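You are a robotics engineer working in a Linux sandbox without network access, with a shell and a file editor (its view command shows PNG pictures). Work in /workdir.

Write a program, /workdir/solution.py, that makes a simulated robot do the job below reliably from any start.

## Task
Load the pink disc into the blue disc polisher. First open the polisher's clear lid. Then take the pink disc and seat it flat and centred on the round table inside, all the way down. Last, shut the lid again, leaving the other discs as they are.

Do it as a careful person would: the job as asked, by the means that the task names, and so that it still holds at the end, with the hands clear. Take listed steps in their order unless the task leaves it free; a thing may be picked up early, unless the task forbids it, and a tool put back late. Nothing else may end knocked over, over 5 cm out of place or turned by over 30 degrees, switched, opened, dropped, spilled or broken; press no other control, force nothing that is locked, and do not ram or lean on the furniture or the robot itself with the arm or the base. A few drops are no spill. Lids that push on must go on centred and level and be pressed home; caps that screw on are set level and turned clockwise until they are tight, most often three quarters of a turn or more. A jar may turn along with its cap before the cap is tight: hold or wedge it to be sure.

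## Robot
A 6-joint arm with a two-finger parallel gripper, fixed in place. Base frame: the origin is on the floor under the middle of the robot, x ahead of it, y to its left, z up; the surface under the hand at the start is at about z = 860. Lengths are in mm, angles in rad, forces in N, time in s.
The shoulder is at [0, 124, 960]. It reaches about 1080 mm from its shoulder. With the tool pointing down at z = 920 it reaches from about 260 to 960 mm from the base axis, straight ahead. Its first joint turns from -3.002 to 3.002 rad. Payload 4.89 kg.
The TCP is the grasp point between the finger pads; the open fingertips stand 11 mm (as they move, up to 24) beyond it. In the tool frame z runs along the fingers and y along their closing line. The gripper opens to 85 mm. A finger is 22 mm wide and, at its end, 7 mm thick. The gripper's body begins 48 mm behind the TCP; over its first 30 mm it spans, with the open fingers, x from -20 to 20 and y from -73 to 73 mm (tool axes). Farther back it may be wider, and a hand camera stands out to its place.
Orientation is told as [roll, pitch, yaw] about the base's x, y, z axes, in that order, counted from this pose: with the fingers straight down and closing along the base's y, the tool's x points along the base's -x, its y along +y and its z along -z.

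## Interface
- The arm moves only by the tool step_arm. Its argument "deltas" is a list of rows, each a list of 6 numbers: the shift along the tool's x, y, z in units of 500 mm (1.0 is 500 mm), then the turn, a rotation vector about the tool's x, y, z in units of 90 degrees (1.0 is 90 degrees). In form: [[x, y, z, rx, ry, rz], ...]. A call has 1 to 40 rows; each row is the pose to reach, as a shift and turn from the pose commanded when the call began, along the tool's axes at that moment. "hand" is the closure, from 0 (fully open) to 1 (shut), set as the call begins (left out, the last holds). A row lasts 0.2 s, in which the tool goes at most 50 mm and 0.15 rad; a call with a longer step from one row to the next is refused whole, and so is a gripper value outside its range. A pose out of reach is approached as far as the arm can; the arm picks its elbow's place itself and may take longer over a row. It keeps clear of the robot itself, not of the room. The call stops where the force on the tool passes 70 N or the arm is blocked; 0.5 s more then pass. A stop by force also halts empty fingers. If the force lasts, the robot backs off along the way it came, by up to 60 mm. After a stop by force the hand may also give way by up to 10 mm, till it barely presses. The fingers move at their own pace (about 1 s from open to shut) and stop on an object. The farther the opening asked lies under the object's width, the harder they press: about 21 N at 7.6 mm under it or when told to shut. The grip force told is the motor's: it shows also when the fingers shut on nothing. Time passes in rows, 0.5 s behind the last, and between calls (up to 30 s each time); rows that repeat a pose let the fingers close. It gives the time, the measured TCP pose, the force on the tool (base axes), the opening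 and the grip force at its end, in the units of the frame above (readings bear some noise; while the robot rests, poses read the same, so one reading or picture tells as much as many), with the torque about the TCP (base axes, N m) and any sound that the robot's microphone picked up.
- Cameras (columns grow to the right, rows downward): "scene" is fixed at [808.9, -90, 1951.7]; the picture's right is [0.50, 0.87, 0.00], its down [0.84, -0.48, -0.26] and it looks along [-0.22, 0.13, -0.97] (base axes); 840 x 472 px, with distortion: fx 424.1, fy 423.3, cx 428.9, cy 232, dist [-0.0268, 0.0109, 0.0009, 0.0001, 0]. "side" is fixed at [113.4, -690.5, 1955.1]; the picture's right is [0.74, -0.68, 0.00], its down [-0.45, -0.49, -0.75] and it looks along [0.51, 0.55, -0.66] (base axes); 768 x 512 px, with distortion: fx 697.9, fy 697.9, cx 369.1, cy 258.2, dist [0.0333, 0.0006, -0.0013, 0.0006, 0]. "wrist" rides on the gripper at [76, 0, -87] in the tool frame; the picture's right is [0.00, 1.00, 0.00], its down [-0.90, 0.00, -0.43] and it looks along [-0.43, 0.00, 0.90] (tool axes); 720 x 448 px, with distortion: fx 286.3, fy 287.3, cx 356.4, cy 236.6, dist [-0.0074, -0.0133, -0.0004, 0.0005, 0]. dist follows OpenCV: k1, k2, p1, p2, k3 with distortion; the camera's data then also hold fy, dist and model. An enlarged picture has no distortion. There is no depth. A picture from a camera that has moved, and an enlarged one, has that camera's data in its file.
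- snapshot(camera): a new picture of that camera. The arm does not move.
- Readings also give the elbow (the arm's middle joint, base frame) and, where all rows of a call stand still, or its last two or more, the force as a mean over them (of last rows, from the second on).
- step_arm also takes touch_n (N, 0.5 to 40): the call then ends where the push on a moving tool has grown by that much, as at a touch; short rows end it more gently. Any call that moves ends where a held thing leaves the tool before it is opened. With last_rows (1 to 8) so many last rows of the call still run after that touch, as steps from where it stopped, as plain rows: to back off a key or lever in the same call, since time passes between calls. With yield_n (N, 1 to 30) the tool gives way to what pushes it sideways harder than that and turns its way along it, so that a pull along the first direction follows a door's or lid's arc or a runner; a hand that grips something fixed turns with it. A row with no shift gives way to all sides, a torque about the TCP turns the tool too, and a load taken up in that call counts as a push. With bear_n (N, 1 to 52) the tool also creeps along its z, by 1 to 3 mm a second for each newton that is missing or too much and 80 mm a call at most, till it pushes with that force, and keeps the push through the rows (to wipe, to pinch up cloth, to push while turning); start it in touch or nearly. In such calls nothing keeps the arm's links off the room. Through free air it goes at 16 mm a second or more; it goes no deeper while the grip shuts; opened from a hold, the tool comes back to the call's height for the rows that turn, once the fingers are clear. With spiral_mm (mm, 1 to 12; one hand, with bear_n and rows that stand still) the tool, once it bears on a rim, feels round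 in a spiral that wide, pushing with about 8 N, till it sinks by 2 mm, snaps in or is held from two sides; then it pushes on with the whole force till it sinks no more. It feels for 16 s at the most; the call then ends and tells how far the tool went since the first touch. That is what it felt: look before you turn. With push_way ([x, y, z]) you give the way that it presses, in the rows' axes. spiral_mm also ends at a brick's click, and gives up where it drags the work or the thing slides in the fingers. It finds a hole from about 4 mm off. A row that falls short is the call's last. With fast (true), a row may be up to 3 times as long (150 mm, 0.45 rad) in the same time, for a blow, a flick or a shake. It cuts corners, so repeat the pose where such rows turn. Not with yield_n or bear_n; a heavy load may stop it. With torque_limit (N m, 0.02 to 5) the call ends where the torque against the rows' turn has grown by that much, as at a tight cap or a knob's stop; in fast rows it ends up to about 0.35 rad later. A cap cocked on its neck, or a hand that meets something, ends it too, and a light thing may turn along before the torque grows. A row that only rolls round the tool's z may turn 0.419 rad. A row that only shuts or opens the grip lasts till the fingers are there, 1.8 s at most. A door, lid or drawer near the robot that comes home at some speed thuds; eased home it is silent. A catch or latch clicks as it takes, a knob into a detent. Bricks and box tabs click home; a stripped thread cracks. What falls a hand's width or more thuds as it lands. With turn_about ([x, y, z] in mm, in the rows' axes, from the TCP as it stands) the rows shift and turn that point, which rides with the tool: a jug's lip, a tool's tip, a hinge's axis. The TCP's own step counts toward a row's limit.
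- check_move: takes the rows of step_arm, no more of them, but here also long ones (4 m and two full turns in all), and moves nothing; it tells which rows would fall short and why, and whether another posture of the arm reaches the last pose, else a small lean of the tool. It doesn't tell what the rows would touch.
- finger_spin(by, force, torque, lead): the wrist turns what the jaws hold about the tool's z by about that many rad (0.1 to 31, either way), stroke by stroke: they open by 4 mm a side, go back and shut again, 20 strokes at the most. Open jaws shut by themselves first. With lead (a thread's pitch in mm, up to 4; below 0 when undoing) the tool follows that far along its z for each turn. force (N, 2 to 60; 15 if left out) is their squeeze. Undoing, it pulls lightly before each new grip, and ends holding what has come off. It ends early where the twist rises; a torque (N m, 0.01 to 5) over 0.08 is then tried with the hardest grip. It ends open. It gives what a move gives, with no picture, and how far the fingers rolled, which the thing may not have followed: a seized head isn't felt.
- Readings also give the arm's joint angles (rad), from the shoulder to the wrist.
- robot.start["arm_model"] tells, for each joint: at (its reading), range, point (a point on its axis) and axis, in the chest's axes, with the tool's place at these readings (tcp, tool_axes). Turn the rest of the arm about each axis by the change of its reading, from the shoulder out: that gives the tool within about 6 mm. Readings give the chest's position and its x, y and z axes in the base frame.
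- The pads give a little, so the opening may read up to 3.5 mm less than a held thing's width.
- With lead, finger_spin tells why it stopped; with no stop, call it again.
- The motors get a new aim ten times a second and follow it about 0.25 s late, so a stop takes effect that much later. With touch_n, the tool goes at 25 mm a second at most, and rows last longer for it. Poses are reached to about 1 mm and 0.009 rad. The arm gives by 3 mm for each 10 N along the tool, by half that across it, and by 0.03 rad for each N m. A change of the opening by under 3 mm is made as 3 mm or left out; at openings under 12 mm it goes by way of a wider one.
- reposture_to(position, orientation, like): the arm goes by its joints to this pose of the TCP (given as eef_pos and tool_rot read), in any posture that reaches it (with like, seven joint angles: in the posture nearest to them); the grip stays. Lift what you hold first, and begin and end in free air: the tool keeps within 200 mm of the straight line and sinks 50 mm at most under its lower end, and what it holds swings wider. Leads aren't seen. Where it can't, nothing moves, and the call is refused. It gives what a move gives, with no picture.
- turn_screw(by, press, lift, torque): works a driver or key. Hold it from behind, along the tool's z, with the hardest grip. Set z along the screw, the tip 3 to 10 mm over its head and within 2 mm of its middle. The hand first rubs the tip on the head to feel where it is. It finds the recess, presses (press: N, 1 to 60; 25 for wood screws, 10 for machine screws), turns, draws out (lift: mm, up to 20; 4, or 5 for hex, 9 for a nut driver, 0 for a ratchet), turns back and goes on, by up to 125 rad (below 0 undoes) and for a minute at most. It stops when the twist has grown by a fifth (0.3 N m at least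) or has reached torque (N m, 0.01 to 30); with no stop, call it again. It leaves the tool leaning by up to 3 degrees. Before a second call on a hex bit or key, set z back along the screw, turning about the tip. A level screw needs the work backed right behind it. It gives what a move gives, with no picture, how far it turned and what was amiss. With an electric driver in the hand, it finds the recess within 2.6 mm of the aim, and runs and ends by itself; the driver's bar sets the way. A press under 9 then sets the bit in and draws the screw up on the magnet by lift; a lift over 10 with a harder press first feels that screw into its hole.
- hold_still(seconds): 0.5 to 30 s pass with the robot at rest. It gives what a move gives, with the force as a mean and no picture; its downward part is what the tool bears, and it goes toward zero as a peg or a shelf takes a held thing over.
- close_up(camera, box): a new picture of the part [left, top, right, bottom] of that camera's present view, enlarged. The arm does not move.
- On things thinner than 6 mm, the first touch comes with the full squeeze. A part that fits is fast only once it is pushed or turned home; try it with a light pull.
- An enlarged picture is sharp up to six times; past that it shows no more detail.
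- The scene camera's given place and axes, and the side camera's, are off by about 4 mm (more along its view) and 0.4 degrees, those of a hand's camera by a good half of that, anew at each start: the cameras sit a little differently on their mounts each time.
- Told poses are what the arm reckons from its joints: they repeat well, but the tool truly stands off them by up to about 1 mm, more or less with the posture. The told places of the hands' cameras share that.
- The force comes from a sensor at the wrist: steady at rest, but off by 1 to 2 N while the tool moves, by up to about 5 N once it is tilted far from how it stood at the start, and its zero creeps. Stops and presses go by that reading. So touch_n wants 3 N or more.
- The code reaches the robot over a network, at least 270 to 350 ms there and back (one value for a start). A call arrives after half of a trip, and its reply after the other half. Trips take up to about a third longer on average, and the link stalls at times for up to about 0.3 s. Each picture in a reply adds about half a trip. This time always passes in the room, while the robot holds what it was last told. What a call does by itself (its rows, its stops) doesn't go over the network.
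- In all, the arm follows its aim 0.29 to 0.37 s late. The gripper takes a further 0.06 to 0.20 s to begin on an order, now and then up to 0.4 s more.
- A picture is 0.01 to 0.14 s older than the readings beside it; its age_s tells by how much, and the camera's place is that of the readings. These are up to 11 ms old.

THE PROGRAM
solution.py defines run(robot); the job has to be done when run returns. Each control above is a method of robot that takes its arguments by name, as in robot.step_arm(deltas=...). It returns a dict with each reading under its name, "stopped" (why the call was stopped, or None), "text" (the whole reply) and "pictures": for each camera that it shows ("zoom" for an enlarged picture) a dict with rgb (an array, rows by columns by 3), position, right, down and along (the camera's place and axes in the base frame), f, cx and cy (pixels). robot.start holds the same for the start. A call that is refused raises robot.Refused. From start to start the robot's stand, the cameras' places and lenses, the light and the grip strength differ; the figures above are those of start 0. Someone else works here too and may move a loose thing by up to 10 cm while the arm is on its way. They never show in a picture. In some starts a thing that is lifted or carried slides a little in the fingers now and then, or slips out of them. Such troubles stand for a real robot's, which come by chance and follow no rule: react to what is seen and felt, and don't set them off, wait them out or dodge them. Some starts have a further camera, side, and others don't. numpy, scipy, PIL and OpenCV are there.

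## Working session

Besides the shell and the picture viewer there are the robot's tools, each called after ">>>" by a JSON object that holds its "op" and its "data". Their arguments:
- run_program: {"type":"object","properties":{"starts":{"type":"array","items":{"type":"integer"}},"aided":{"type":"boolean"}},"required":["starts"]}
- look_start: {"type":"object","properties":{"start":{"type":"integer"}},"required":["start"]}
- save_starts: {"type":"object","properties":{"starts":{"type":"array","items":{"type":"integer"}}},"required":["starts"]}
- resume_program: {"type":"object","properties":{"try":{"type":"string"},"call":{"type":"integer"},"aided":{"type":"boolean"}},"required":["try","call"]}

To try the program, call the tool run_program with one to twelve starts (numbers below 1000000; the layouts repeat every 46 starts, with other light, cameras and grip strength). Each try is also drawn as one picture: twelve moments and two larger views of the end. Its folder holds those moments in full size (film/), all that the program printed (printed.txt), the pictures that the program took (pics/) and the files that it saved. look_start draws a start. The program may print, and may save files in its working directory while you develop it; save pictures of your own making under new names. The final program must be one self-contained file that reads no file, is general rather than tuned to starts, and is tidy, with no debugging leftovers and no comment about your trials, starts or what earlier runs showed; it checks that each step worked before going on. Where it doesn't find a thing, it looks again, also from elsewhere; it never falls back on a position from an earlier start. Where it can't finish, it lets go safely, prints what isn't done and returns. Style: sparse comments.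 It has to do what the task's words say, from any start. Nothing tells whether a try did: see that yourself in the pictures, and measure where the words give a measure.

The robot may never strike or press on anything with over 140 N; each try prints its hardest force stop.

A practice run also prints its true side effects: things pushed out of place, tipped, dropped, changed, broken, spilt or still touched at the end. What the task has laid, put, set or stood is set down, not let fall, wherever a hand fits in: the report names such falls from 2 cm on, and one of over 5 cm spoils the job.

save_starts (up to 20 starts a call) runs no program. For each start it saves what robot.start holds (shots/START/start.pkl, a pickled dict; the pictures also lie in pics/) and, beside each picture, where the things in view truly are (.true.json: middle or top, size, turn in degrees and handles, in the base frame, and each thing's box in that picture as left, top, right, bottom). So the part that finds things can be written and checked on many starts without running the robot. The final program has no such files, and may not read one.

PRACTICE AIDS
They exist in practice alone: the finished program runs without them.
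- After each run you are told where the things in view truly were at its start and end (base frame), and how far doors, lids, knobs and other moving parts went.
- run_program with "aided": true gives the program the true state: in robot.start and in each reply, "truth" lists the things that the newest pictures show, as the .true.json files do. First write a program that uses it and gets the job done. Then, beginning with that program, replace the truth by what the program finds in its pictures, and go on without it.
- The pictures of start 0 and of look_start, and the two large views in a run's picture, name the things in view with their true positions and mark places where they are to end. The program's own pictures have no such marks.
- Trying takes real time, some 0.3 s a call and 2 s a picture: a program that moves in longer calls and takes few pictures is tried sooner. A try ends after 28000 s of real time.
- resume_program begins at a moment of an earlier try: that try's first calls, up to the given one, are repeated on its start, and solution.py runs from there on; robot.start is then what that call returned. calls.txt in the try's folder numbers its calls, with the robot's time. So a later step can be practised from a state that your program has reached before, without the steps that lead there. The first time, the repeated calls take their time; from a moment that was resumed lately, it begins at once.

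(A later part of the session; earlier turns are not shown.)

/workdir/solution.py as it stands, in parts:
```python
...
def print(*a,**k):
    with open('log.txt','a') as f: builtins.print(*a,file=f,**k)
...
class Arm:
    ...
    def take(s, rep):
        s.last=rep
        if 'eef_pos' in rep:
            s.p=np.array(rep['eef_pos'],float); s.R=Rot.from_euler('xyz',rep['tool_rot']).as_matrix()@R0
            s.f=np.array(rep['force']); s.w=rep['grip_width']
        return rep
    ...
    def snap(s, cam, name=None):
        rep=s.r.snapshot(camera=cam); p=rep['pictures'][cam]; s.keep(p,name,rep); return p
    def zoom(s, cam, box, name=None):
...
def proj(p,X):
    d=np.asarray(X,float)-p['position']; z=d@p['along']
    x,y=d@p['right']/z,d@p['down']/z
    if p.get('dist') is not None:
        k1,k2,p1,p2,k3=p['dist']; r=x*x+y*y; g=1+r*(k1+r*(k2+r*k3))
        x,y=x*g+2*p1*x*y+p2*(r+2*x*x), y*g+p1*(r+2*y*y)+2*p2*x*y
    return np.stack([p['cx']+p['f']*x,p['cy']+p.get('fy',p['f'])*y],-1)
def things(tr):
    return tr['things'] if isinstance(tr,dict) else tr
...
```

```bash
cd /workdir/dev; cat > main.py <<'E'
"""Open the disc polisher, lay the pink disc on its table and shut the lid."""
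import cv2
import numpy as np
from scipy.optimize import least_squares
from scipy.spatial.transform import Rotation

UP = np.array([0.0, 0.0, 1.0])
TOOL_DOWN = np.diag([-1.0, 1.0, -1.0])
CAMERA_OUT, CAMERA_BACK = 76.0, 87.0

BENCH_Z = 860.0
TRAVEL_Z = BENCH_Z + 300

# The polisher; places are (towards its back, up) from the middle of the table's top.
BODY_LENGTH, BODY_WIDTH, BODY_MIDDLE = 230.0, 190.0, -20.0
TABLE_Z, TABLE_RADIUS, RECESS_HALF = BENCH_Z + 57, 62.0, 68.0
HINGE, BAR = (79.0, 20.0), (-64.0, 49.0)
LID_OPEN = 99.0

DISC_RADIUS, LABEL_RADIUS, DISC_THICKNESS = 60.0, 58.8, 2.0
RACKED_Z = BENCH_Z + 66
GRIP_DEPTH = 42.0
CENTRED = 2.5


class Trouble(Exception):
    """A step did not work."""


# ---------------------------------------------------------------- geometry

def unit(v):
    return np.asarray(v, float) / np.linalg.norm(v)


def level(v):
    return unit([v[0], v[1], 0.0])


def tilted(start, towards, degrees):
    return start * np.cos(np.radians(degrees)) + towards * np.sin(np.radians(degrees))


def tool_axes(fingers, camera_side):
    z = unit(fingers)
    x = unit(camera_side - z * (camera_side @ z))
    return np.column_stack([x, np.cross(z, x), z])


def fingertip(opening):
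    """How far the fingertips stand beyond the TCP at this opening."""
    return np.sqrt(57.15 ** 2 - (opening / 2 - 5.3) ** 2) - 32.9


def yaw_and_lean(axes):
    turn = Rotation.from_matrix(axes @ TOOL_DOWN)
    q = turn.as_quat(canonical=True)
    yaw = 2 * np.arctan2(q[2], q[3])
    return yaw, (Rotation.from_rotvec(-yaw * UP) * turn).as_rotvec()


def between(start, end, mm):
    """Poses up to end, in steps that fit a row; the yaw never passes the wrist's stop."""
    (yaw0, lean0), (yaw1, lean1) = yaw_and_lean(start[1]), yaw_and_lean(end[1])
    angle = np.hypot(yaw1 - yaw0, np.linalg.norm(lean1 - lean0))
    count = max(1, int(np.ceil(max(np.linalg.norm(end[0] - start[0]) / mm, angle / 0.12))))
    for k in np.arange(1, count + 1) / count:
        turn = (Rotation.from_rotvec((yaw0 + k * (yaw1 - yaw0)) * UP)
                * Rotation.from_rotvec(lean0 + k * (lean1 - lean0)))
        yield start[0] + k * (end[0] - start[0]), turn.as_matrix() @ TOOL_DOWN


# ---------------------------------------------------------------- arm

class Arm:
    def __init__(self, robot):
        self.robot = robot
        self.camera_error = np.zeros(3)
        self.read(robot.start)
        self.aim = self.pos, self.axes

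    def read(self, reply):
        self.pos = np.array(reply["eef_pos"], float)
        self.axes = Rotation.from_euler("xyz", reply["tool_rot"]).as_matrix() @ TOOL_DOWN
        self.opening = reply["grip_width"]

    def deltas(self, rows):
        pos, axes = self.aim
        return [[*map(float, axes.T @ (p - pos) / 500),
                 *map(float, Rotation.from_matrix(axes.T @ a).as_rotvec() / (np.pi / 2))]
                for p, a in rows]

    def rows(self, path, mm):
        rows = [self.aim]
        for pose in path:
            rows += between(rows[-1], pose, mm)
        return rows[1:]

    def attempt(self, *path, mm=35.0, opening=None, touch=None, bearing=False):
        """Follow the poses; False if the arm was stopped or fell short."""
        options = {}
        if opening is not None:
            options["hand"] = float(np.clip(1 - opening / 85, 0, 1))
        if touch is not None:
            options["touch_n"] = touch
        rows = self.rows(path, mm)
        batch = 20 if touch is None else 40
        for i in range(0, len(rows), batch):
            part = rows[i:i + batch]
            reply = self.robot.step_arm(deltas=self.deltas(part), **options)
            self.read(reply)
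            pos, axes = part[-1]
            if reply["stopped"] or np.linalg.norm(self.pos - pos) > 7:
                self.aim = self.pos, self.axes
                return False
            if not bearing:
                # Moves are relative, so draw the reckoned aim towards the readings.
                gap = Rotation.from_matrix(self.axes @ axes.T).as_rotvec()
                pos, axes = (pos + self.pos) / 2, Rotation.from_rotvec(gap / 2).as_matrix() @ axes
            self.aim = pos, axes
        return True

    def move(self, *path, **options):
        if not self.attempt(*path, **options):
            raise Trouble("the arm was stopped on its way")

    def grip(self, opening, bearing=False):
        self.attempt(self.aim, opening=opening, bearing=bearing)

    def travel(self, pos, axes, opening=None):
        """Go to a pose by way of a height that clears the bench's things."""
        here, now = self.aim
        height = max(TRAVEL_Z, pos[2])
        path = [(np.r_[pos[:2], height], axes), (pos, axes)]
        if here[2] < TRAVEL_Z - 10:
            path.insert(0, (np.r_[here[:2], TRAVEL_Z], now))
        self.move(*path, opening=opening)

    def reaches(self, *path):
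        reply = self.robot.check_move(deltas=self.deltas(path))
        return "every row is in reach" in reply["text"]

    def picture(self, camera="wrist"):
        pic = dict(self.robot.snapshot(camera=camera)["pictures"][camera])
        if camera == "wrist":
            pic["tool"] = self.axes
            pic["position"] = pic["position"] + self.axes @ self.camera_error
        return pic


# ---------------------------------------------------------------- vision

def lens(pic):
    matrix = np.array([[pic["f"], 0, pic["cx"]], [0, pic.get("fy", pic["f"]), pic["cy"]], [0, 0, 1]])
    dist = pic.get("dist")
    return matrix, np.zeros(5) if dist is None else np.asarray(dist, float)


def camera_axes(pic):
    return np.column_stack([pic["right"], pic["down"], pic["along"]])


def project(pic, points):
    """Pixels of these points; those far out of view come out negative."""
    matrix, (k1, k2, p1, p2, k3) = lens(pic)
    local = (points - pic["position"]) @ camera_axes(pic)
    seen = local[..., 2] > 0.5 * np.linalg.norm(local, axis=-1)
    depth = np.where(seen, local[..., 2], np.inf)
    x, y = local[..., 0] / depth, local[..., 1] / depth
    r = x * x + y * y
    gain = 1 + r * (k1 + r * (k2 + r * k3))
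    x, y = (x * gain + 2 * p1 * x * y + p2 * (r + 2 * x * x),
            y * gain + p1 * (r + 2 * y * y) + 2 * p2 * x * y)
    pixels = np.stack([x, y], -1) * matrix.diagonal()[:2] + matrix[:2, 2]
    return np.where(seen[..., None], pixels, -9)


def undistort(pic, pixels):
    return cv2.undistortPoints(np.asarray(pixels, float).reshape(-1, 1, 2), *lens(pic))[:, 0]


def at_height(pic, pixel, z):
    ray = camera_axes(pic) @ np.r_[undistort(pic, pixel)[0], 1]
    return pic["position"] + ray * (z - pic["position"][2]) / min(ray[2], -1e-3)


def colour_mask(pic, colour):
    r, g, b = np.moveaxis(cv2.GaussianBlur(np.asarray(pic["rgb"], np.float32), (0, 0), 0.7), 2, 0)
    if colour == "blue":
        mask = (b > 1.2 * r + 3) & (b > 1.1 * g)
    elif colour == "green":
        mask = (g > 1.2 * r + 5) & (g > 1.15 * b + 5)
    elif colour == "yellow":
        mask = (g - b > 0.22 * r + 4) & (g > 0.68 * r) & (r > 0.8 * g)
    else:
        mask = (r - g > 0.2 * r + 8) & (b - g > -0.05 * r) & (r > 1.12 * b)
    return mask.astype(np.uint8)


def blobs(mask, least):
    """The pixels of each connected patch, largest first."""
    count, labels, stats, _ = cv2.connectedComponentsWithStats(mask)
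    order = 1 + np.argsort(-stats[1:, cv2.CC_STAT_AREA])
    return [np.argwhere(labels == i)[:, ::-1] for i in order[:8] if stats[i, cv2.CC_STAT_AREA] >= least]


def plan_view(pic, colour, middle, half, step):
    """A colour's mask mapped onto a level square, and that square's points."""
    span = np.arange(-half, half + step / 2, step)
    x, y = np.meshgrid(span, span)
    points = middle + np.stack([x, y, 0 * x], -1)
    pixels = project(pic, points).astype(np.float32)
    mask = colour_mask(pic, colour).astype(np.float32)
    return cv2.remap(mask, pixels[..., 0], pixels[..., 1], cv2.INTER_LINEAR), points


def spot_polisher(pic):
    """The rough middle and backward direction of the blue case, or None."""
    view, points = plan_view(pic, "blue", np.array([300, 0, TABLE_Z + 8]), 800, 5)
    x, y = np.meshgrid(np.arange(-190, 191, 5.0), np.arange(-190, 191, 5.0))
    best, found = 0.4, None
    for yaw in np.radians(np.arange(0, 360, 6)):
        along, across = x * np.cos(yaw) + y * np.sin(yaw), y * np.cos(yaw) - x * np.sin(yaw)
        outside = np.maximum(abs(along) - BODY_LENGTH / 2, abs(across) - BODY_WIDTH / 2)
        deck = (outside < 0) & (np.maximum(abs(along + BODY_MIDDLE), abs(across)) > RECESS_HALF + 10)
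        around = (outside > 10) & (outside < 45)
        kernel = (deck / deck.sum() - 0.7 * around / around.sum()).astype(np.float32)
        score = cv2.filter2D(view, -1, kernel, borderType=cv2.BORDER_CONSTANT)
        peak = np.unravel_index(score.argmax(), score.shape)
        if score[peak] > best:
            best, found = score[peak], (points[peak], np.array([np.cos(yaw), np.sin(yaw), 0]))
    return found


def measure_polisher(pic, near):
    """Middle and backward direction of the case from above; the green key marks its front."""
    middle, half = np.r_[near[:2], TABLE_Z + 8], 220
    view, _ = plan_view(pic, "blue", middle, half, 1)
    case = blobs(cv2.morphologyEx((view > 0.5).astype(np.uint8), cv2.MORPH_OPEN, np.ones((3, 3))), 5000)
    if not case:
        return None
    corners = cv2.boxPoints(cv2.minAreaRect(case[0].astype(np.float32))) - half
    short, long = sorted([corners[1] - corners[0], corners[2] - corners[1]], key=np.linalg.norm)
    if abs(np.linalg.norm(long) - BODY_LENGTH) > 18 or abs(np.linalg.norm(short) - BODY_WIDTH) > 18:
        return None
    centre, back = np.r_[corners.mean(0), 0], level(long)
    view, _ = plan_view(pic, "green", middle, half, 1)
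    for patch in blobs((view > 0.5).astype(np.uint8), 100):
        key = np.r_[patch.mean(0) - half, 0] - centre
        if 70 < abs(key @ back) < 112 and 30 < abs(np.cross(key, back)[2]) < 75:
            return middle + centre, -np.sign(key @ back) * back
    return None


def outline(pic, pixels):
    """A patch's outline, as the camera's place and the normals of planes that touch it."""
    hull = cv2.convexHull(pixels.astype(np.int32))[:, 0]
    angles = np.linspace(0, 2 * np.pi, 60, endpoint=False)
    ways = np.column_stack([np.cos(angles), np.sin(angles)])
    reach = undistort(pic, hull) @ ways.T
    ends = hull[reach.argmax(0)]
    inside = ((ends > 1) & (ends < np.array(pic["rgb"].shape[1::-1]) - 2)).all(1)
    normals = np.column_stack([ways, -reach.max(0)])[inside] @ camera_axes(pic).T
    return pic["position"], normals / np.linalg.norm(normals, axis=1, keepdims=True)


def overhang(view, centre, normal, radius):
    """How far a circle sticks out through each plane of an outline."""
    eye, planes = view
    return planes @ (centre - eye) + radius * np.sqrt(np.maximum(1 - (planes @ normal) ** 2, 1e-9))


def fit_standing(views, centre, normal):
    """Centre, label normal and fit quality of a disc that stands partly hidden in the rack."""
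    def pose(p):
        return p[:3], tilted(np.array([np.cos(p[3]), np.sin(p[3]), 0]), UP, np.degrees(p[4]))

    def misses(p):
        return np.concatenate([overhang(view, *pose(p), LABEL_RADIUS) for view in views])

    def residuals(p, scale):
        miss = misses(p)
        # Where the disc is hidden it sticks out of its outline, which must cost little.
        miss = np.where(miss > 0, scale * np.tanh(miss / scale), miss / np.sqrt(1 + abs(miss) / 2))
        return np.r_[miss, (p[2] - RACKED_Z) / 2, (p[3] - yaw) * 2, p[4] * 10]

    yaw = np.arctan2(normal[1], normal[0])
    fit = np.r_[centre, yaw, 0]
    for scale in (8, 3, 1.2):
        fit = least_squares(residuals, fit, args=(scale,), x_scale=[1, 1, 1, 0.02, 0.02]).x
    return *pose(fit), np.mean(abs(misses(fit)) < 1.5)


def patch_near(pic, colour, centre, radius, least=150):
    """The largest patch of a colour within the image of a ball, or None."""
    eye = centre - pic["position"]
    right = unit(np.cross(eye, pic["down"]))
    down = unit(np.cross(eye, right))
    rim = np.array([centre + radius * tilted(right, down, a) for a in range(0, 360, 15)])
    pixels = project(pic, rim)
    pixels = pixels[(pixels != -9).any(1)]
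    if len(pixels) < 3:
        return None
    mask = colour_mask(pic, colour)
    mask &= cv2.fillConvexPoly(np.zeros_like(mask), cv2.convexHull(pixels.astype(np.int32)), 1)
    found = blobs(cv2.morphologyEx(mask, cv2.MORPH_OPEN, np.ones((2, 2)), anchor=(0, 0)), least)
    return found[0] if found else None


# ---------------------------------------------------------------- the job

class Job:
    def __init__(self, robot):
        self.robot = robot
        self.arm = Arm(robot)
        self.table = self.back = self.left = None
        self.lid_angle = 0.0

    # ---- finding the polisher

    def overviews(self):
        yield from self.robot.start["pictures"].values()
        for bearing in (0, 45, -45, 90, -90):
            out = tilted(np.array([1.0, 0, 0]), np.array([0, 1.0, 0]), bearing)
            self.arm.travel(500 * out + UP * (TRAVEL_Z + 130), tool_axes(-UP, -out), opening=85)
            yield self.arm.picture("scene")
            yield self.arm.picture()

    def view_polisher(self, middle, back):
        for _ in range(3):
            side = np.cross(UP, back)
            side = -side if side[0] > 0.8 else side
            pos = np.r_[middle[:2], TRAVEL_Z] - 36 * side
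            self.arm.travel(pos, tool_axes(-UP, side), opening=85)
            found = measure_polisher(self.arm.picture(), middle)
            if found is None:
                return False
            shift = np.linalg.norm((found[0] - middle)[:2])
            middle, back = found
            if shift < 25:
                self.table = np.r_[(middle - BODY_MIDDLE * back)[:2], TABLE_Z]
                self.back, self.left = back, np.cross(UP, back)
                return True
        return False

    def find_polisher(self):
        for pic in self.overviews():
            rough = spot_polisher(pic)
            if rough is not None and self.view_polisher(*rough):
                return
        raise Trouble("the polisher was not found")

    # ---- the lid

    def at_bar(self, angle, away=0.0):
        """The hand on the lid's bar, which rolls in the pads. Its sideways lean saves reach."""
        swing = Rotation.from_rotvec(np.radians(angle) * self.left)
        bar = (self.table + HINGE[0] * self.back + HINGE[1] * UP
               + swing.apply((BAR[0] - HINGE[0]) * self.back + (BAR[1] - HINGE[1]) * UP))
        fingers = tilted(tilted(self.back, -UP, 55 + 0.37 * angle), -self.left, 28)
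        return bar - (14 + away) * fingers, tool_axes(fingers, self.left)

    def has_bar(self):
        return 5 < self.arm.opening < 11.5

    def take_bar(self, angle):
        arm = self.arm
        if arm.attempt(self.at_bar(angle), mm=5, touch=6):
            arm.grip(4, bearing=True)
            if self.has_bar():
                return True
        self.leave_bar(angle)
        return False

    def leave_bar(self, angle):
        self.arm.grip(21, bearing=True)
        self.arm.move(self.at_bar(angle, 45), mm=10)

    def swing_lid(self, start, end):
        angles = np.linspace(start, end, int(abs(end - start) / 3) + 2)[1:]
        return self.arm.attempt(*map(self.at_bar, angles), bearing=True) and self.has_bar()

    def before_open_lid(self):
        pos, axes = self.at_bar(self.lid_angle, 45)
        return pos - 130 * self.back, axes

    def open_lid(self):
        arm = self.arm
        for _ in range(3):
            arm.move(self.at_bar(0, 130), self.at_bar(0, 28), opening=21)
            if self.take_bar(0):
                break
            arm.move(self.at_bar(0, 130))
            self.view_polisher(self.table + BODY_MIDDLE * self.back, self.back)
        else:
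            raise Trouble("the lid's handle could not be gripped")
        followed = self.swing_lid(0, LID_OPEN)
        bar = arm.pos + 14 * arm.axes[:, 2]
        self.lid_angle = self.angle_of(bar)
        self.leave_bar(self.lid_angle)
        arm.move(self.before_open_lid())
        if not followed and self.lid_angle < 85:
            raise Trouble("the lid did not open")
        self.measure_table()
        self.lid_angle = self.angle_of(bar)

    def angle_of(self, bar):
        spoke = bar - self.table - HINGE[0] * self.back - HINGE[1] * UP
        shut = np.arctan2(BAR[1] - HINGE[1], HINGE[0] - BAR[0])
        return np.degrees(np.arctan2(spoke[2], -spoke @ self.back) - shut)

    def shut_lid(self):
        arm = self.arm
        arm.move(self.before_open_lid(), self.at_bar(self.lid_angle, 45), opening=21)
        for change in (0, 2, -3, -6):
            arm.move(self.at_bar(self.lid_angle + change, 40))
            if self.take_bar(self.lid_angle + change):
                break
        else:
            raise Trouble("the open lid's handle could not be gripped")
        followed = self.swing_lid(self.lid_angle + change, 3)
        if followed:
            arm.attempt(self.at_bar(0), self.at_bar(-1), mm=1.5, touch=6, bearing=True)
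        self.lid_angle = self.angle_of(arm.pos + 14 * arm.axes[:, 2])
        shut = followed and self.has_bar() and self.lid_angle < 1.5
        self.leave_bar(max(self.lid_angle, 0))
        arm.move(self.at_bar(max(self.lid_angle, 0), 200))
        if not shut:
            raise Trouble("the lid did not shut")

    # ---- the table

    def view_table(self, side, colour, opening=None):
        """Look straight down into the recess; gives the picture and a colour's outline."""
        pos = self.table + 125 * UP - (CAMERA_OUT - 30) * side
        self.arm.move((pos, tool_axes(-UP, side)), opening=opening)
        pic = self.arm.picture()
        patch = patch_near(pic, colour, self.table, RECESS_HALF + 12, least=3000)
        return pic, None if patch is None else outline(pic, patch)

    def measure_table(self):
        """Views from opposite sides give the table's middle and the hand camera's own error."""
        arm, looks = self.arm, []
        for side in (self.left, -self.left):
            arm.move((self.table - 60 * self.back + 190 * UP, tool_axes(-UP, side)))
            looks.append(self.view_table(side, "yellow"))
            arm.move((self.table - 60 * self.back + 190 * UP, tool_axes(-UP, side)))
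        if any(view is None for _, view in looks):
            raise Trouble("the table is not in sight")

        def residuals(p):
            return np.concatenate([
                overhang((eye + pic["tool"] @ p[2:], planes), np.r_[p[:2], TABLE_Z], UP, TABLE_RADIUS)
                for pic, (eye, planes) in looks])

        fit = least_squares(residuals, np.r_[self.table[:2], 0, 0, 0], loss="soft_l1", f_scale=0.5)
        if np.median(abs(fit.fun)) > 1.2 or np.linalg.norm(fit.x[2:]) > 14:
            raise Trouble("the table could not be measured")
        self.table = np.r_[fit.x[:2], TABLE_Z]
        arm.camera_error = arm.camera_error + fit.x[2:]

    # ---- taking the disc

    def search_disc(self):
        """Rough poses of pink discs, seen from the bench's front."""
        for across, ahead in ((-220, -300), (-50, -380), (-380, -380), (150, -280)):
            pose = (np.r_[(self.table + across * self.left + ahead * self.back)[:2], TRAVEL_Z],
                    tool_axes(tilted(-UP, self.back, 10), -self.back))
            if not self.arm.reaches(pose):
                continue
            self.arm.travel(*pose, opening=24)
            pic = self.arm.picture()
            for patch in blobs(colour_mask(pic, "pink"), 150):
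                top = at_height(pic, patch.mean(0), RACKED_Z + 25)
                if np.linalg.norm(top[:2]) > 1100:
                    continue
                centre, normal, quality = fit_standing([outline(pic, patch)], top - 25 * UP, -self.back)
                if quality > 0.3 and abs(centre[2] - RACKED_Z) < 45:
                    yield centre, normal

    def grasp_axes(self, centre, normal):
        """Fingers in the disc's plane, leaning towards the robot only if reach asks for it."""
        side = np.cross(UP, level(normal))
        for camera_side in (side, -side):
            for lean in (0, 15, 30):
                axes = tool_axes(tilted(-UP, side * np.sign(side @ centre), lean), camera_side)
                pos = centre - GRIP_DEPTH * axes[:, 2]
                if self.arm.reaches((pos + 150 * UP, axes), (pos, axes)):
                    return axes
        raise Trouble("the pink disc is out of reach")

    def locate_disc(self, centre, normal):
        """The disc's pose from two close views, the last just before the grasp; None if unsure."""
        arm = self.arm
        for _ in range(4):
            axes = self.grasp_axes(centre, normal)
            views, guess = [], centre
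            for ahead, above in ((110, 150), (35, 118)):
                arm.move((centre + ahead * level(normal) + above * UP - 20 * axes[:, 0], axes))
                pic = arm.picture()
                patch = patch_near(pic, "pink", centre, 150)
                if patch is None:
                    return None
                views.append(outline(pic, patch))
                centre, normal, quality = fit_standing(views, centre, normal)
            if quality > 0.35 and np.linalg.norm(centre - guess) < 15:
                return centre, normal, axes
        return None

    def holds_disc(self):
        return 0.5 < self.arm.opening < 5

    def pull_disc(self, centre, normal, axes):
        """Grip the disc deep by its faces and draw it out of its slot."""
        arm = self.arm
        # It leans in its slot; the grip stands it upright.
        face = level(normal)
        centre = centre - normal * DISC_THICKNESS / 2 + face * normal[2] * 35
        fingers = axes[:, 2] - face * (axes[:, 2] @ face)
        axes = tool_axes(fingers, axes[:, 0] - face * (axes[:, 0] @ face))
        pos = centre - GRIP_DEPTH * axes[:, 2]
        clear = (pos + 75 * UP, axes)
        arm.move(clear, opening=24)
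        if arm.attempt((pos, axes), mm=5, touch=4):
            arm.grip(0)
            if (self.holds_disc() and arm.attempt((pos + 50 * UP, axes), mm=12) and self.holds_disc()
                    and arm.attempt((pos + 160 * UP, axes), mm=25) and self.holds_disc()):
                return True
        if arm.pos[2] < clear[0][2]:
            arm.grip(24)
            arm.move(clear, mm=15)
        return False

    def take_disc(self):
        for centre, normal in self.search_disc():
            found = self.locate_disc(centre, normal)
            if found is not None:
                return self.pull_disc(*found)
        raise Trouble("the pink disc was not found")

    # ---- laying the disc in

    def lay_disc(self):
        """Stand the disc on the table, tip it, and let it down on the lower finger.

        The hand cannot lie level in the recess, but one finger fits into a corner of it."""
        arm = self.arm
        inward = unit(self.back + self.left)
        side = np.cross(UP, inward)

        def fingers(pitch):
            return tilted(inward, -UP, pitch)

        def by_rim(forward, height, pitch, length):
            rim = self.table + forward * inward + height * UP
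            return rim - length * fingers(pitch), tool_axes(fingers(pitch), side)

        def by_finger(forward, height, pitch, opening):
            axes = tool_axes(fingers(pitch), side)
            tip = self.table + forward * inward + height * UP
            return tip - fingertip(opening) * axes[:, 2] + opening / 2 * axes[:, 1], axes

        length = GRIP_DEPTH + DISC_RADIUS
        if not (arm.attempt(by_rim(10, 115, 90, length), by_rim(10, 40, 90, length)) and self.holds_disc()):
            return False
        # The disc may have slid in the fingers: the touch tells how far it stands out.
        if arm.attempt(by_rim(10, -8, 90, length), mm=2, touch=4):
            return False
        if not self.holds_disc():
            return False
        length = arm.pos[2] - TABLE_Z

        landing, pitch = 54.0, 45.0
        tipping = [by_rim(10 + (landing - 10) * k, 3, 90 + (pitch - 90) * k, length)
                   for k in np.linspace(0, 1, 11)]
        arm.attempt(*tipping, by_rim(landing, 1.2, pitch, length))
        arm.grip(8)

        def under_rim(slope, pitch, overlap, opening):
            tip = (np.array([landing, 0]) + 2 * DISC_RADIUS * tilted(np.array([-1, 0]), np.array([0, 1]), slope)
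                   + overlap * tilted(np.array([1, 0]), np.array([0, -1]), pitch))
            return by_finger(*tip, pitch, opening)

        overlap = min(14.0, 2 * DISC_RADIUS + fingertip(0) - length)
        arm.move(under_rim(pitch - 2, pitch, overlap, 8), mm=5)
        arm.grip(32)
        arm.move(under_rim(25, 47, overlap, 32), under_rim(15, 50, overlap, 32),
                 by_finger(-57, 9, 58, 32), by_finger(-60.5, 3.5, 72, 32), mm=4)
        arm.move(by_finger(-66, 3.5, 72, 32), mm=2)
        arm.move(by_finger(-72, 30, 72, 32), by_rim(0, 0, 90, 125))
        return True

    def disc_offset(self):
        """How far the disc lies from the table's middle; None unless it lies flat on it."""
        _, view = self.view_table(-unit(self.back - self.left), "pink", opening=32)
        if view is None:
            return None
        fit = least_squares(lambda p: overhang(view, p, UP, LABEL_RADIUS), self.table, loss="soft_l1", f_scale=0.5)
        offset = fit.x - self.table - DISC_THICKNESS * UP
        if np.median(abs(fit.fun)) > 1 or abs(offset[2]) > 5:
            return None
        return np.r_[offset[:2], 0]

    def nudge_disc(self, offset):
        """From the nearest corner, push the disc's rim in until the finger meets the table's."""
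        arm = self.arm
        corners = [unit(a * self.back + b * self.left) for a in (1, -1) for b in (1, -1)]
        corner = max(corners, key=lambda c: c @ offset)
        side = np.cross(UP, corner)
        axes = tool_axes(tilted(-UP, corner, 25), -side * np.sign(side @ self.back))
        inner_edge = fingertip(0) * axes[:, 2] - 7 * tilted(corner, UP, 25)

        def at(radius, height):
            return self.table + radius * corner + height * UP - inner_edge, axes

        start = min(DISC_RADIUS + offset @ corner + 5.5, 70.5)
        arm.move(at(30, 90), at(start, 25), opening=0)
        if arm.attempt(at(start, -3), mm=3, touch=4):
            arm.attempt(at(TABLE_RADIUS - 1, -3), mm=0.7, touch=3)
            arm.move((arm.pos + 2 * corner, axes))
        arm.move((arm.pos + 30 * UP, axes), at(30, 90))

    def load_disc(self):
        for _ in range(6):
            if self.take_disc() and self.lay_disc():
                break
        else:
            raise Trouble("the pink disc kept slipping")
        offset = self.disc_offset()
        for _ in range(4):
            if offset is None or np.linalg.norm(offset) < CENTRED:
                break
            self.nudge_disc(offset)
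            offset = self.disc_offset()
        if offset is None:
            raise Trouble("the pink disc does not lie flat on the table")


def run(robot):
    job = Job(robot)
    steps = [("open the lid", job.find_polisher), ("open the lid", job.open_lid),
             ("seat the disc", job.load_disc), ("shut the lid", job.shut_lid)]
    for name, step in steps:
        try:
            step()
        except (Trouble, robot.Refused) as trouble:
            print("Not done:", name, trouble)
            return
E
cat > hook.py <<'E'


# ---- development hook
import builtins as _b, inspect as _i, pickle as _pk
np.set_printoptions(precision=1, suppress=True, linewidth=200)
def _log(*a):
    with open('log.txt','a') as f: _b.print(*a,file=f)
class _Proxy:
    def __init__(s,r): s.r=r; s.start=r.start; s.Refused=r.Refused; s.n=0
    def __getattr__(s,name):
        def call(**kw):
            rep=getattr(s.r,name)(**kw); s.n+=1
            who=[f.function for f in _i.stack()[1:6] if f.function not in('attempt','move','grip','travel','picture','reaches','wrapped')][0]
            if name=='step_arm':
                _log(s.n,who,rep['t'],np.array(rep['eef_pos']),'f',np.array(rep['force']),'w',rep['grip_width'],'q6',rep['joint angles'][-1],(rep['stopped'] or '')[:70],[l for l in rep['text'].split('\n') if 'sound' in l or 'hear' in l or 'short' in l] or '')
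            elif name=='check_move':
                if 'every row' not in rep['text']: _log(s.n,who,rep['text'][:300])
            elif 'truth' in rep and rep['truth']:
                _log(s.n,who,'truth',[(t['centre'],t.get('tilt'),t.get('yaw')) for t in rep['truth'] if t['name']=='disc'][:1],[t['now'] for t in rep['truth'] if t['name']=='disc polisher lid'])
            return rep
        return call
def _wrap(f,name,extra=None):
    def wrapped(*a,**k):
        r=f(*a,**k); _log('   >>',name,r,extra(a[0]) if extra else ''); return r
    return wrapped
fit_standing=_wrap(fit_standing,'fit_standing'); measure_polisher=_wrap(measure_polisher,'measure_polisher')
Job.measure_table=_wrap(Job.measure_table,'measure_table',lambda j:(j.table,j.arm.camera_error))
Job.view_polisher=_wrap(Job.view_polisher,'view_polisher',lambda j:(j.table,np.degrees(np.arctan2(j.back[1],j.back[0])) if j.back is not None else 0))
for _n in ('disc_offset','pull_disc','lay_disc','take_bar'): setattr(Job,_n,_wrap(getattr(Job,_n),_n))
for _n in ('open_lid','shut_lid'): setattr(Job,_n,_wrap(getattr(Job,_n),_n,lambda j:j.lid_angle))
_run=run
def run(robot): _run(_Proxy(robot))
E
cat main.py hook.py > ../solution.py; python3 -c "import ast;ast.parse(open('../solution.py').read())"
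```

```text
(no output)
```

>>> {"op": "run_program", "data": {"starts": [1], "aided": true}}

```text
start 1: the program ran to its end; ended at 124 s after 54 calls; force stops 0; side effects: none; picture: runs/014_start1/film.png
truly, at the start (base frame, mm): disc polisher lid middle [782.0, 189.0, 940.0], turned to -0.0 degrees (shut 0.0, open 100.0); disc middle [868.0, -122.0, 926.0], turned -45.0 degrees; disc polisher well top [785.0, 191.0, 917.0], turned -45.0 degrees; disc copier verify key middle [542.0, 287.0, 1037.0], slid to -0.0 (shut 0.0, open 3.0); disc copier copy key middle [485.0, 344.0, 1037.0], slid to -0.0 (shut 0.0, open 3.0); disc copier upper tray middle [552.0, 354.0, 968.0], slid to 0.0 (shut 0.0, open 150.0)
truly, at the end (base frame, mm): disc polisher lid middle [785.0, 190.0, 940.0], turned to -0.0 degrees (shut 0.0, open 100.0); disc middle [787.0, 192.0, 918.0], turned 180.0 degrees; disc polisher well top [788.0, 192.0, 917.0], turned -45.0 degrees; disc copier verify key middle [542.0, 287.0, 1037.0], slid to -0.0 (shut 0.0, open 3.0); disc polisher repair key middle [676.0, 152.0, 939.0], slid to -0.0 (shut 0.0, open 3.0); disc copier copy key middle [485.0, 344.0, 1037.0], slid to -0.0 (shut 0.0, open 3.0); disc polisher clean key middle [746.0, 81.0, 939.0], slid to -0.0 (shut 0.0, open 3.0); disc copier upper tray middle [552.0, 354.0, 968.0], slid to 0.0 (shut 0.0, open 150.0); disc polisher middle [773.0, 178.0, 897.0], turned -45.0 degrees; disc copier middle [601.0, 403.0, 980.0], turned -45.0 degrees; disc copier lower tray middle [552.0, 354.0, 898.0], slid to 0.0 (shut 0.0, open 150.0); disc copier plug middle [787.0, 490.0, 955.0], turned -45.0 degrees; disc middle [836.0, -154.0, 926.0], turned -45.0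 degrees; disc middle [900.0, -90.0, 926.0], turned -45.0 degrees; disc middle [804.0, -186.0, 926.0], turned -45.0 degrees; disc middle [931.0, -58.0, 926.0], turned -45.0 degrees
truly, parts that move: disc polisher lid turns from 0 (shut) to 100 (open) degrees: -0 at the start, -0 to 100 on the way, -0 at the end; disc copier verify key slides from 0 (shut) to 3 (open) mm: -0 at the start, -0 to -0 on the way, -0 at the end; disc copier copy key slides from 0 (shut) to 3 (open) mm: -0 at the start, -0 to -0 on the way, -0 at the end; disc copier upper tray slides from 0 (shut) to 150 (open) mm: 0 at the start, 0 to 0 on the way, 0 at the end; disc polisher clean key slides from 0 (shut) to 3 (open) mm: -0 at the start, -0 to -0 on the way, -0 at the end; disc polisher repair key slides from 0 (shut) to 3 (open) mm: -0 at the start, -0 to -0 on the way, -0 at the end; disc copier lower tray slides from 0 (shut) to 150 (open) mm: 0 at the start, 0 to 0 on the way, 0 at the end; disc polisher table turns from 0 (shut) to 360 (open) degrees: -0 at the start, -0.5 to -0 on the way, -0.4 at the end
```

```bash
cd /workdir; cut -c1-170 runs/014_start1/log.txt
```

```text
1 view_polisher 4.0 [ 808.2  148.4 1158.9] f [0.1 0.1 1.5] w 85.3 q6 0.853  
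2 view_polisher truth [([868.0, -122.0, 926.0], 93, -45.0)] [-0.0]
   >> measure_polisher (array([773.5, 179.1, 925. ]), array([0.7, 0.7, 0. ])) 
   >> view_polisher True (array([787.7, 193.2, 917. ]), np.float64(44.66881358473708))
3 open_lid 7.7 [713.2 147.4 997.1] f [-1.7  0.4  1.2] w 21.1 q6 0.969  
4 take_bar 9.9 [732.8 148.5 975.7] f [-1.7 -0.5  0.8] w 21.1 q6 0.969  
5 take_bar 11.7 [732.  148.  976.2] f [-5.4 -2.7  0.9] w 7.5 q6 0.976  
   >> take_bar True 
6 swing_lid 16.7 [ 800.7  216.5 1084.2] f [-2.9  3.5 -4.5] w 8.2 q6 0.99  
7 swing_lid 20.5 [ 875.8  288.4 1086. ] f [-4.7 -2.2 -8.6] w 8.2 q6 1.056  
8 leave_bar 21.9 [ 876.   288.6 1087.3] f [-0.9 -0.1  0.3] w 21.1 q6 1.047  
9 leave_bar 23.9 [ 861.1  304.2 1127. ] f [-0.7 -0.4  0.2] w 21.1 q6 1.072  
10 open_lid 25.7 [ 768.8  213.2 1125.9] f [-0.9 -0.1  0.2] w 21.1 q6 0.974  
11 measure_table 27.7 [ 744.8  150.9 1107.4] f [-0.2  0.3  0.4] w 21.1 q6 0.815  
12 view_table 29.4 [ 819.7  160.5 1041.6] f [-0.6 -0.2  0.1] w 21.1 q6 0.826  
13 view_table truth [([868.0, -122.0, 926.0], 93, -45.0)] [98.8]
14 measure_table 31.5 [ 744.8  151.1 1106.5] f [-0.1  0.1  0.8] w 21.1 q6 0.815  
15 measure_table 36.4 [ 744.9  151.2 1106.9] f [-1.1 -0.7 -0.2] w 21.1 q6 -1.506  
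16 measure_table 38.9 [ 745.5  151.2 1106.9] f [-0.8 -0.9  0.3] w 21.1 q6 -2.321  
17 view_table 40.5 [ 755.4  226.1 1041.8] f [-0.2 -0.5  0.3] w 21.1 q6 -2.224  
18 view_table truth [([868.0, -122.0, 926.0], 93, -45.0)] [98.8]
19 measure_table 42.7 [ 745.1  150.2 1107.6] f [-0.5 -0.1  0. ] w 21.1 q6 -2.328  
   >> measure_table None (array([788.1, 192.9, 917. ]), array([-0.4, -2. ,  2.8]))
   >> open_lid None 98.65813770844503
21 search_disc 47.5 [ 729.4 -174.8 1159.9] f [-0.8  0.5  1.1] w 24.1 q6 -1.29  
22 search_disc truth [([868.0, -122.0, 926.0], 93, -45.0)] [98.8]
   >> fit_standing (array([ 869.6, -119.9,  924.1]), array([-0.7, -0.7, -0.1]), np.float64(0.8166666666666667)) 
24 locate_disc 52.2 [ 776.8 -182.8 1074. ] f [-0.7 -0.7  1. ] w 24.1 q6 -2.78  
25 locate_disc truth [([868.0, -122.0, 926.0], 93, -45.0)] [98.8]
   >> fit_standing (array([ 868.4, -120.8,  924. ]), array([-0.7, -0.7, -0. ]), np.float64(0.9166666666666666)) 
26 locate_disc 54.3 [ 828.8 -130.7 1042.1] f [-0.9 -0.2  0. ] w 24.1 q6 -2.695  
27 locate_disc truth [([868.0, -122.0, 926.0], 93, -45.0)] [98.8]
   >> fit_standing (array([ 868.1, -120.6,  923.5]), array([-0.7, -0.7, -0. ]), np.float64(0.95)) 
28 pull_disc 56.3 [ 870.3 -118.9 1040.2] f [-0.7 -0.5  0.1] w 24.1 q6 -2.663  
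29 pull_disc 60.3 [ 870.1 -118.9  965.8] f [-0.7  0.   0.6] w 24.1 q6 -2.658  
30 pull_disc 61.9 [ 870.1 -118.9  966. ] f [-0.6 -0.4  0.4] w 1.7 q6 -2.658  
31 pull_disc 64.0 [ 869.9 -118.7 1014.8] f [-0.4 -1.   0. ] w 1.7 q6 -2.658  
32 pull_disc 66.2 [ 870.4 -118.4 1126.1] f [-0.8  0.1 -1.6] w 1.7 q6 -2.658  
   >> pull_disc True 
33 lay_disc 71.2 [ 786.6  202.4 1133.6] f [-0.1  0.  -0.2] w 1.7 q6 0.094  
34 lay_disc 72.8 [ 787.7  202.8 1059.4] f [-0.3 -0.1 -0.4] w 1.7 q6 0.101  
35 lay_disc 78.6 [ 788.   202.9 1016.7] f [-1.1  0.2  1.4] w 1.7 q6 0.101 stopped in row 24: the force on the tool changed by as much as was ask 
36 lay_disc 82.0 [788.1 176.4 988.8] f [-1.1 -1.5  1.6] w 1.7 q6 -0.25  
37 lay_disc 83.9 [788.1 176.4 988.8] f [-1.  -1.7  1.6] w 8.2 q6 -0.25  
38 lay_disc 86.3 [ 787.8  154.5 1008.9] f [-0.8 -1.3  2.3] w 8.2 q6 -0.281  
39 lay_disc 87.8 [ 788.   154.4 1008.7] f [-0.7 -1.2  1.7] w 32.0 q6 -0.279  
40 lay_disc 92.8 [787.9 140.2 947.8] f [-0.4 -0.4  0.7] w 32.0 q6 -0.099  
41 lay_disc 94.4 [787.9 134.8 948. ] f [-0.9 -0.2  0.7] w 32.0 q6 -0.103  
42 lay_disc 96.4 [ 787.7  193.3 1041.3] f [-1.  -0.6  0.3] w 32.0 q6 0.091  
   >> lay_disc True 
43 view_table 97.8 [ 834.2  192.5 1042.1] f [-0.3  0.  -0.4] w 32.0 q6 0.084  
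44 view_table truth [([787.0, 192.0, 918.0], 0, 180.0)] [98.9]
   >> disc_offset [-0.3  0.2  0. ] 
45 shut_lid 101.7 [ 861.   304.5 1126. ] f [-0.7  0.5  0.1] w 20.7 q6 1.07  
46 shut_lid 102.9 [ 863.2  302.6 1121.4] f [-1.6 -0.4  0.4] w 20.7 q6 1.065  
47 take_bar 105.5 [ 875.8  288.5 1086.2] f [-1.6 -0.4  0.1] w 20.7 q6 1.042  
48 take_bar 107.1 [ 875.4  288.2 1086.2] f [-0.4  0.2  0.8] w 8.2 q6 1.045  
   >> take_bar True 
49 swing_lid 112.2 [ 770.2  184.6 1061.3] f [-1.9  0.3  1.9] w 8.2 q6 0.967  
50 swing_lid 115.6 [734.2 149.  983.8] f [-3.1  1.3  1.3] w 8.2 q6 0.967  
51 shut_lid 118.2 [732.5 147.5 974. ] f [-3.7  0.4  4. ] w 8.2 q6 0.974  
52 leave_bar 119.8 [733.1 147.1 972.9] f [-1.4 -0.4  1.7] w 21.1 q6 0.972  
53 leave_bar 121.8 [ 702.2  146.2 1008.1] f [-1.3 -0.3  0.4] w 21.1 q6 0.969  
54 shut_lid 123.8 [ 594.6  142.5 1119.9] f [-0.7 -0.9  0.7] w 21.1 q6 0.963  
   >> shut_lid None -0.8380518910411664
```

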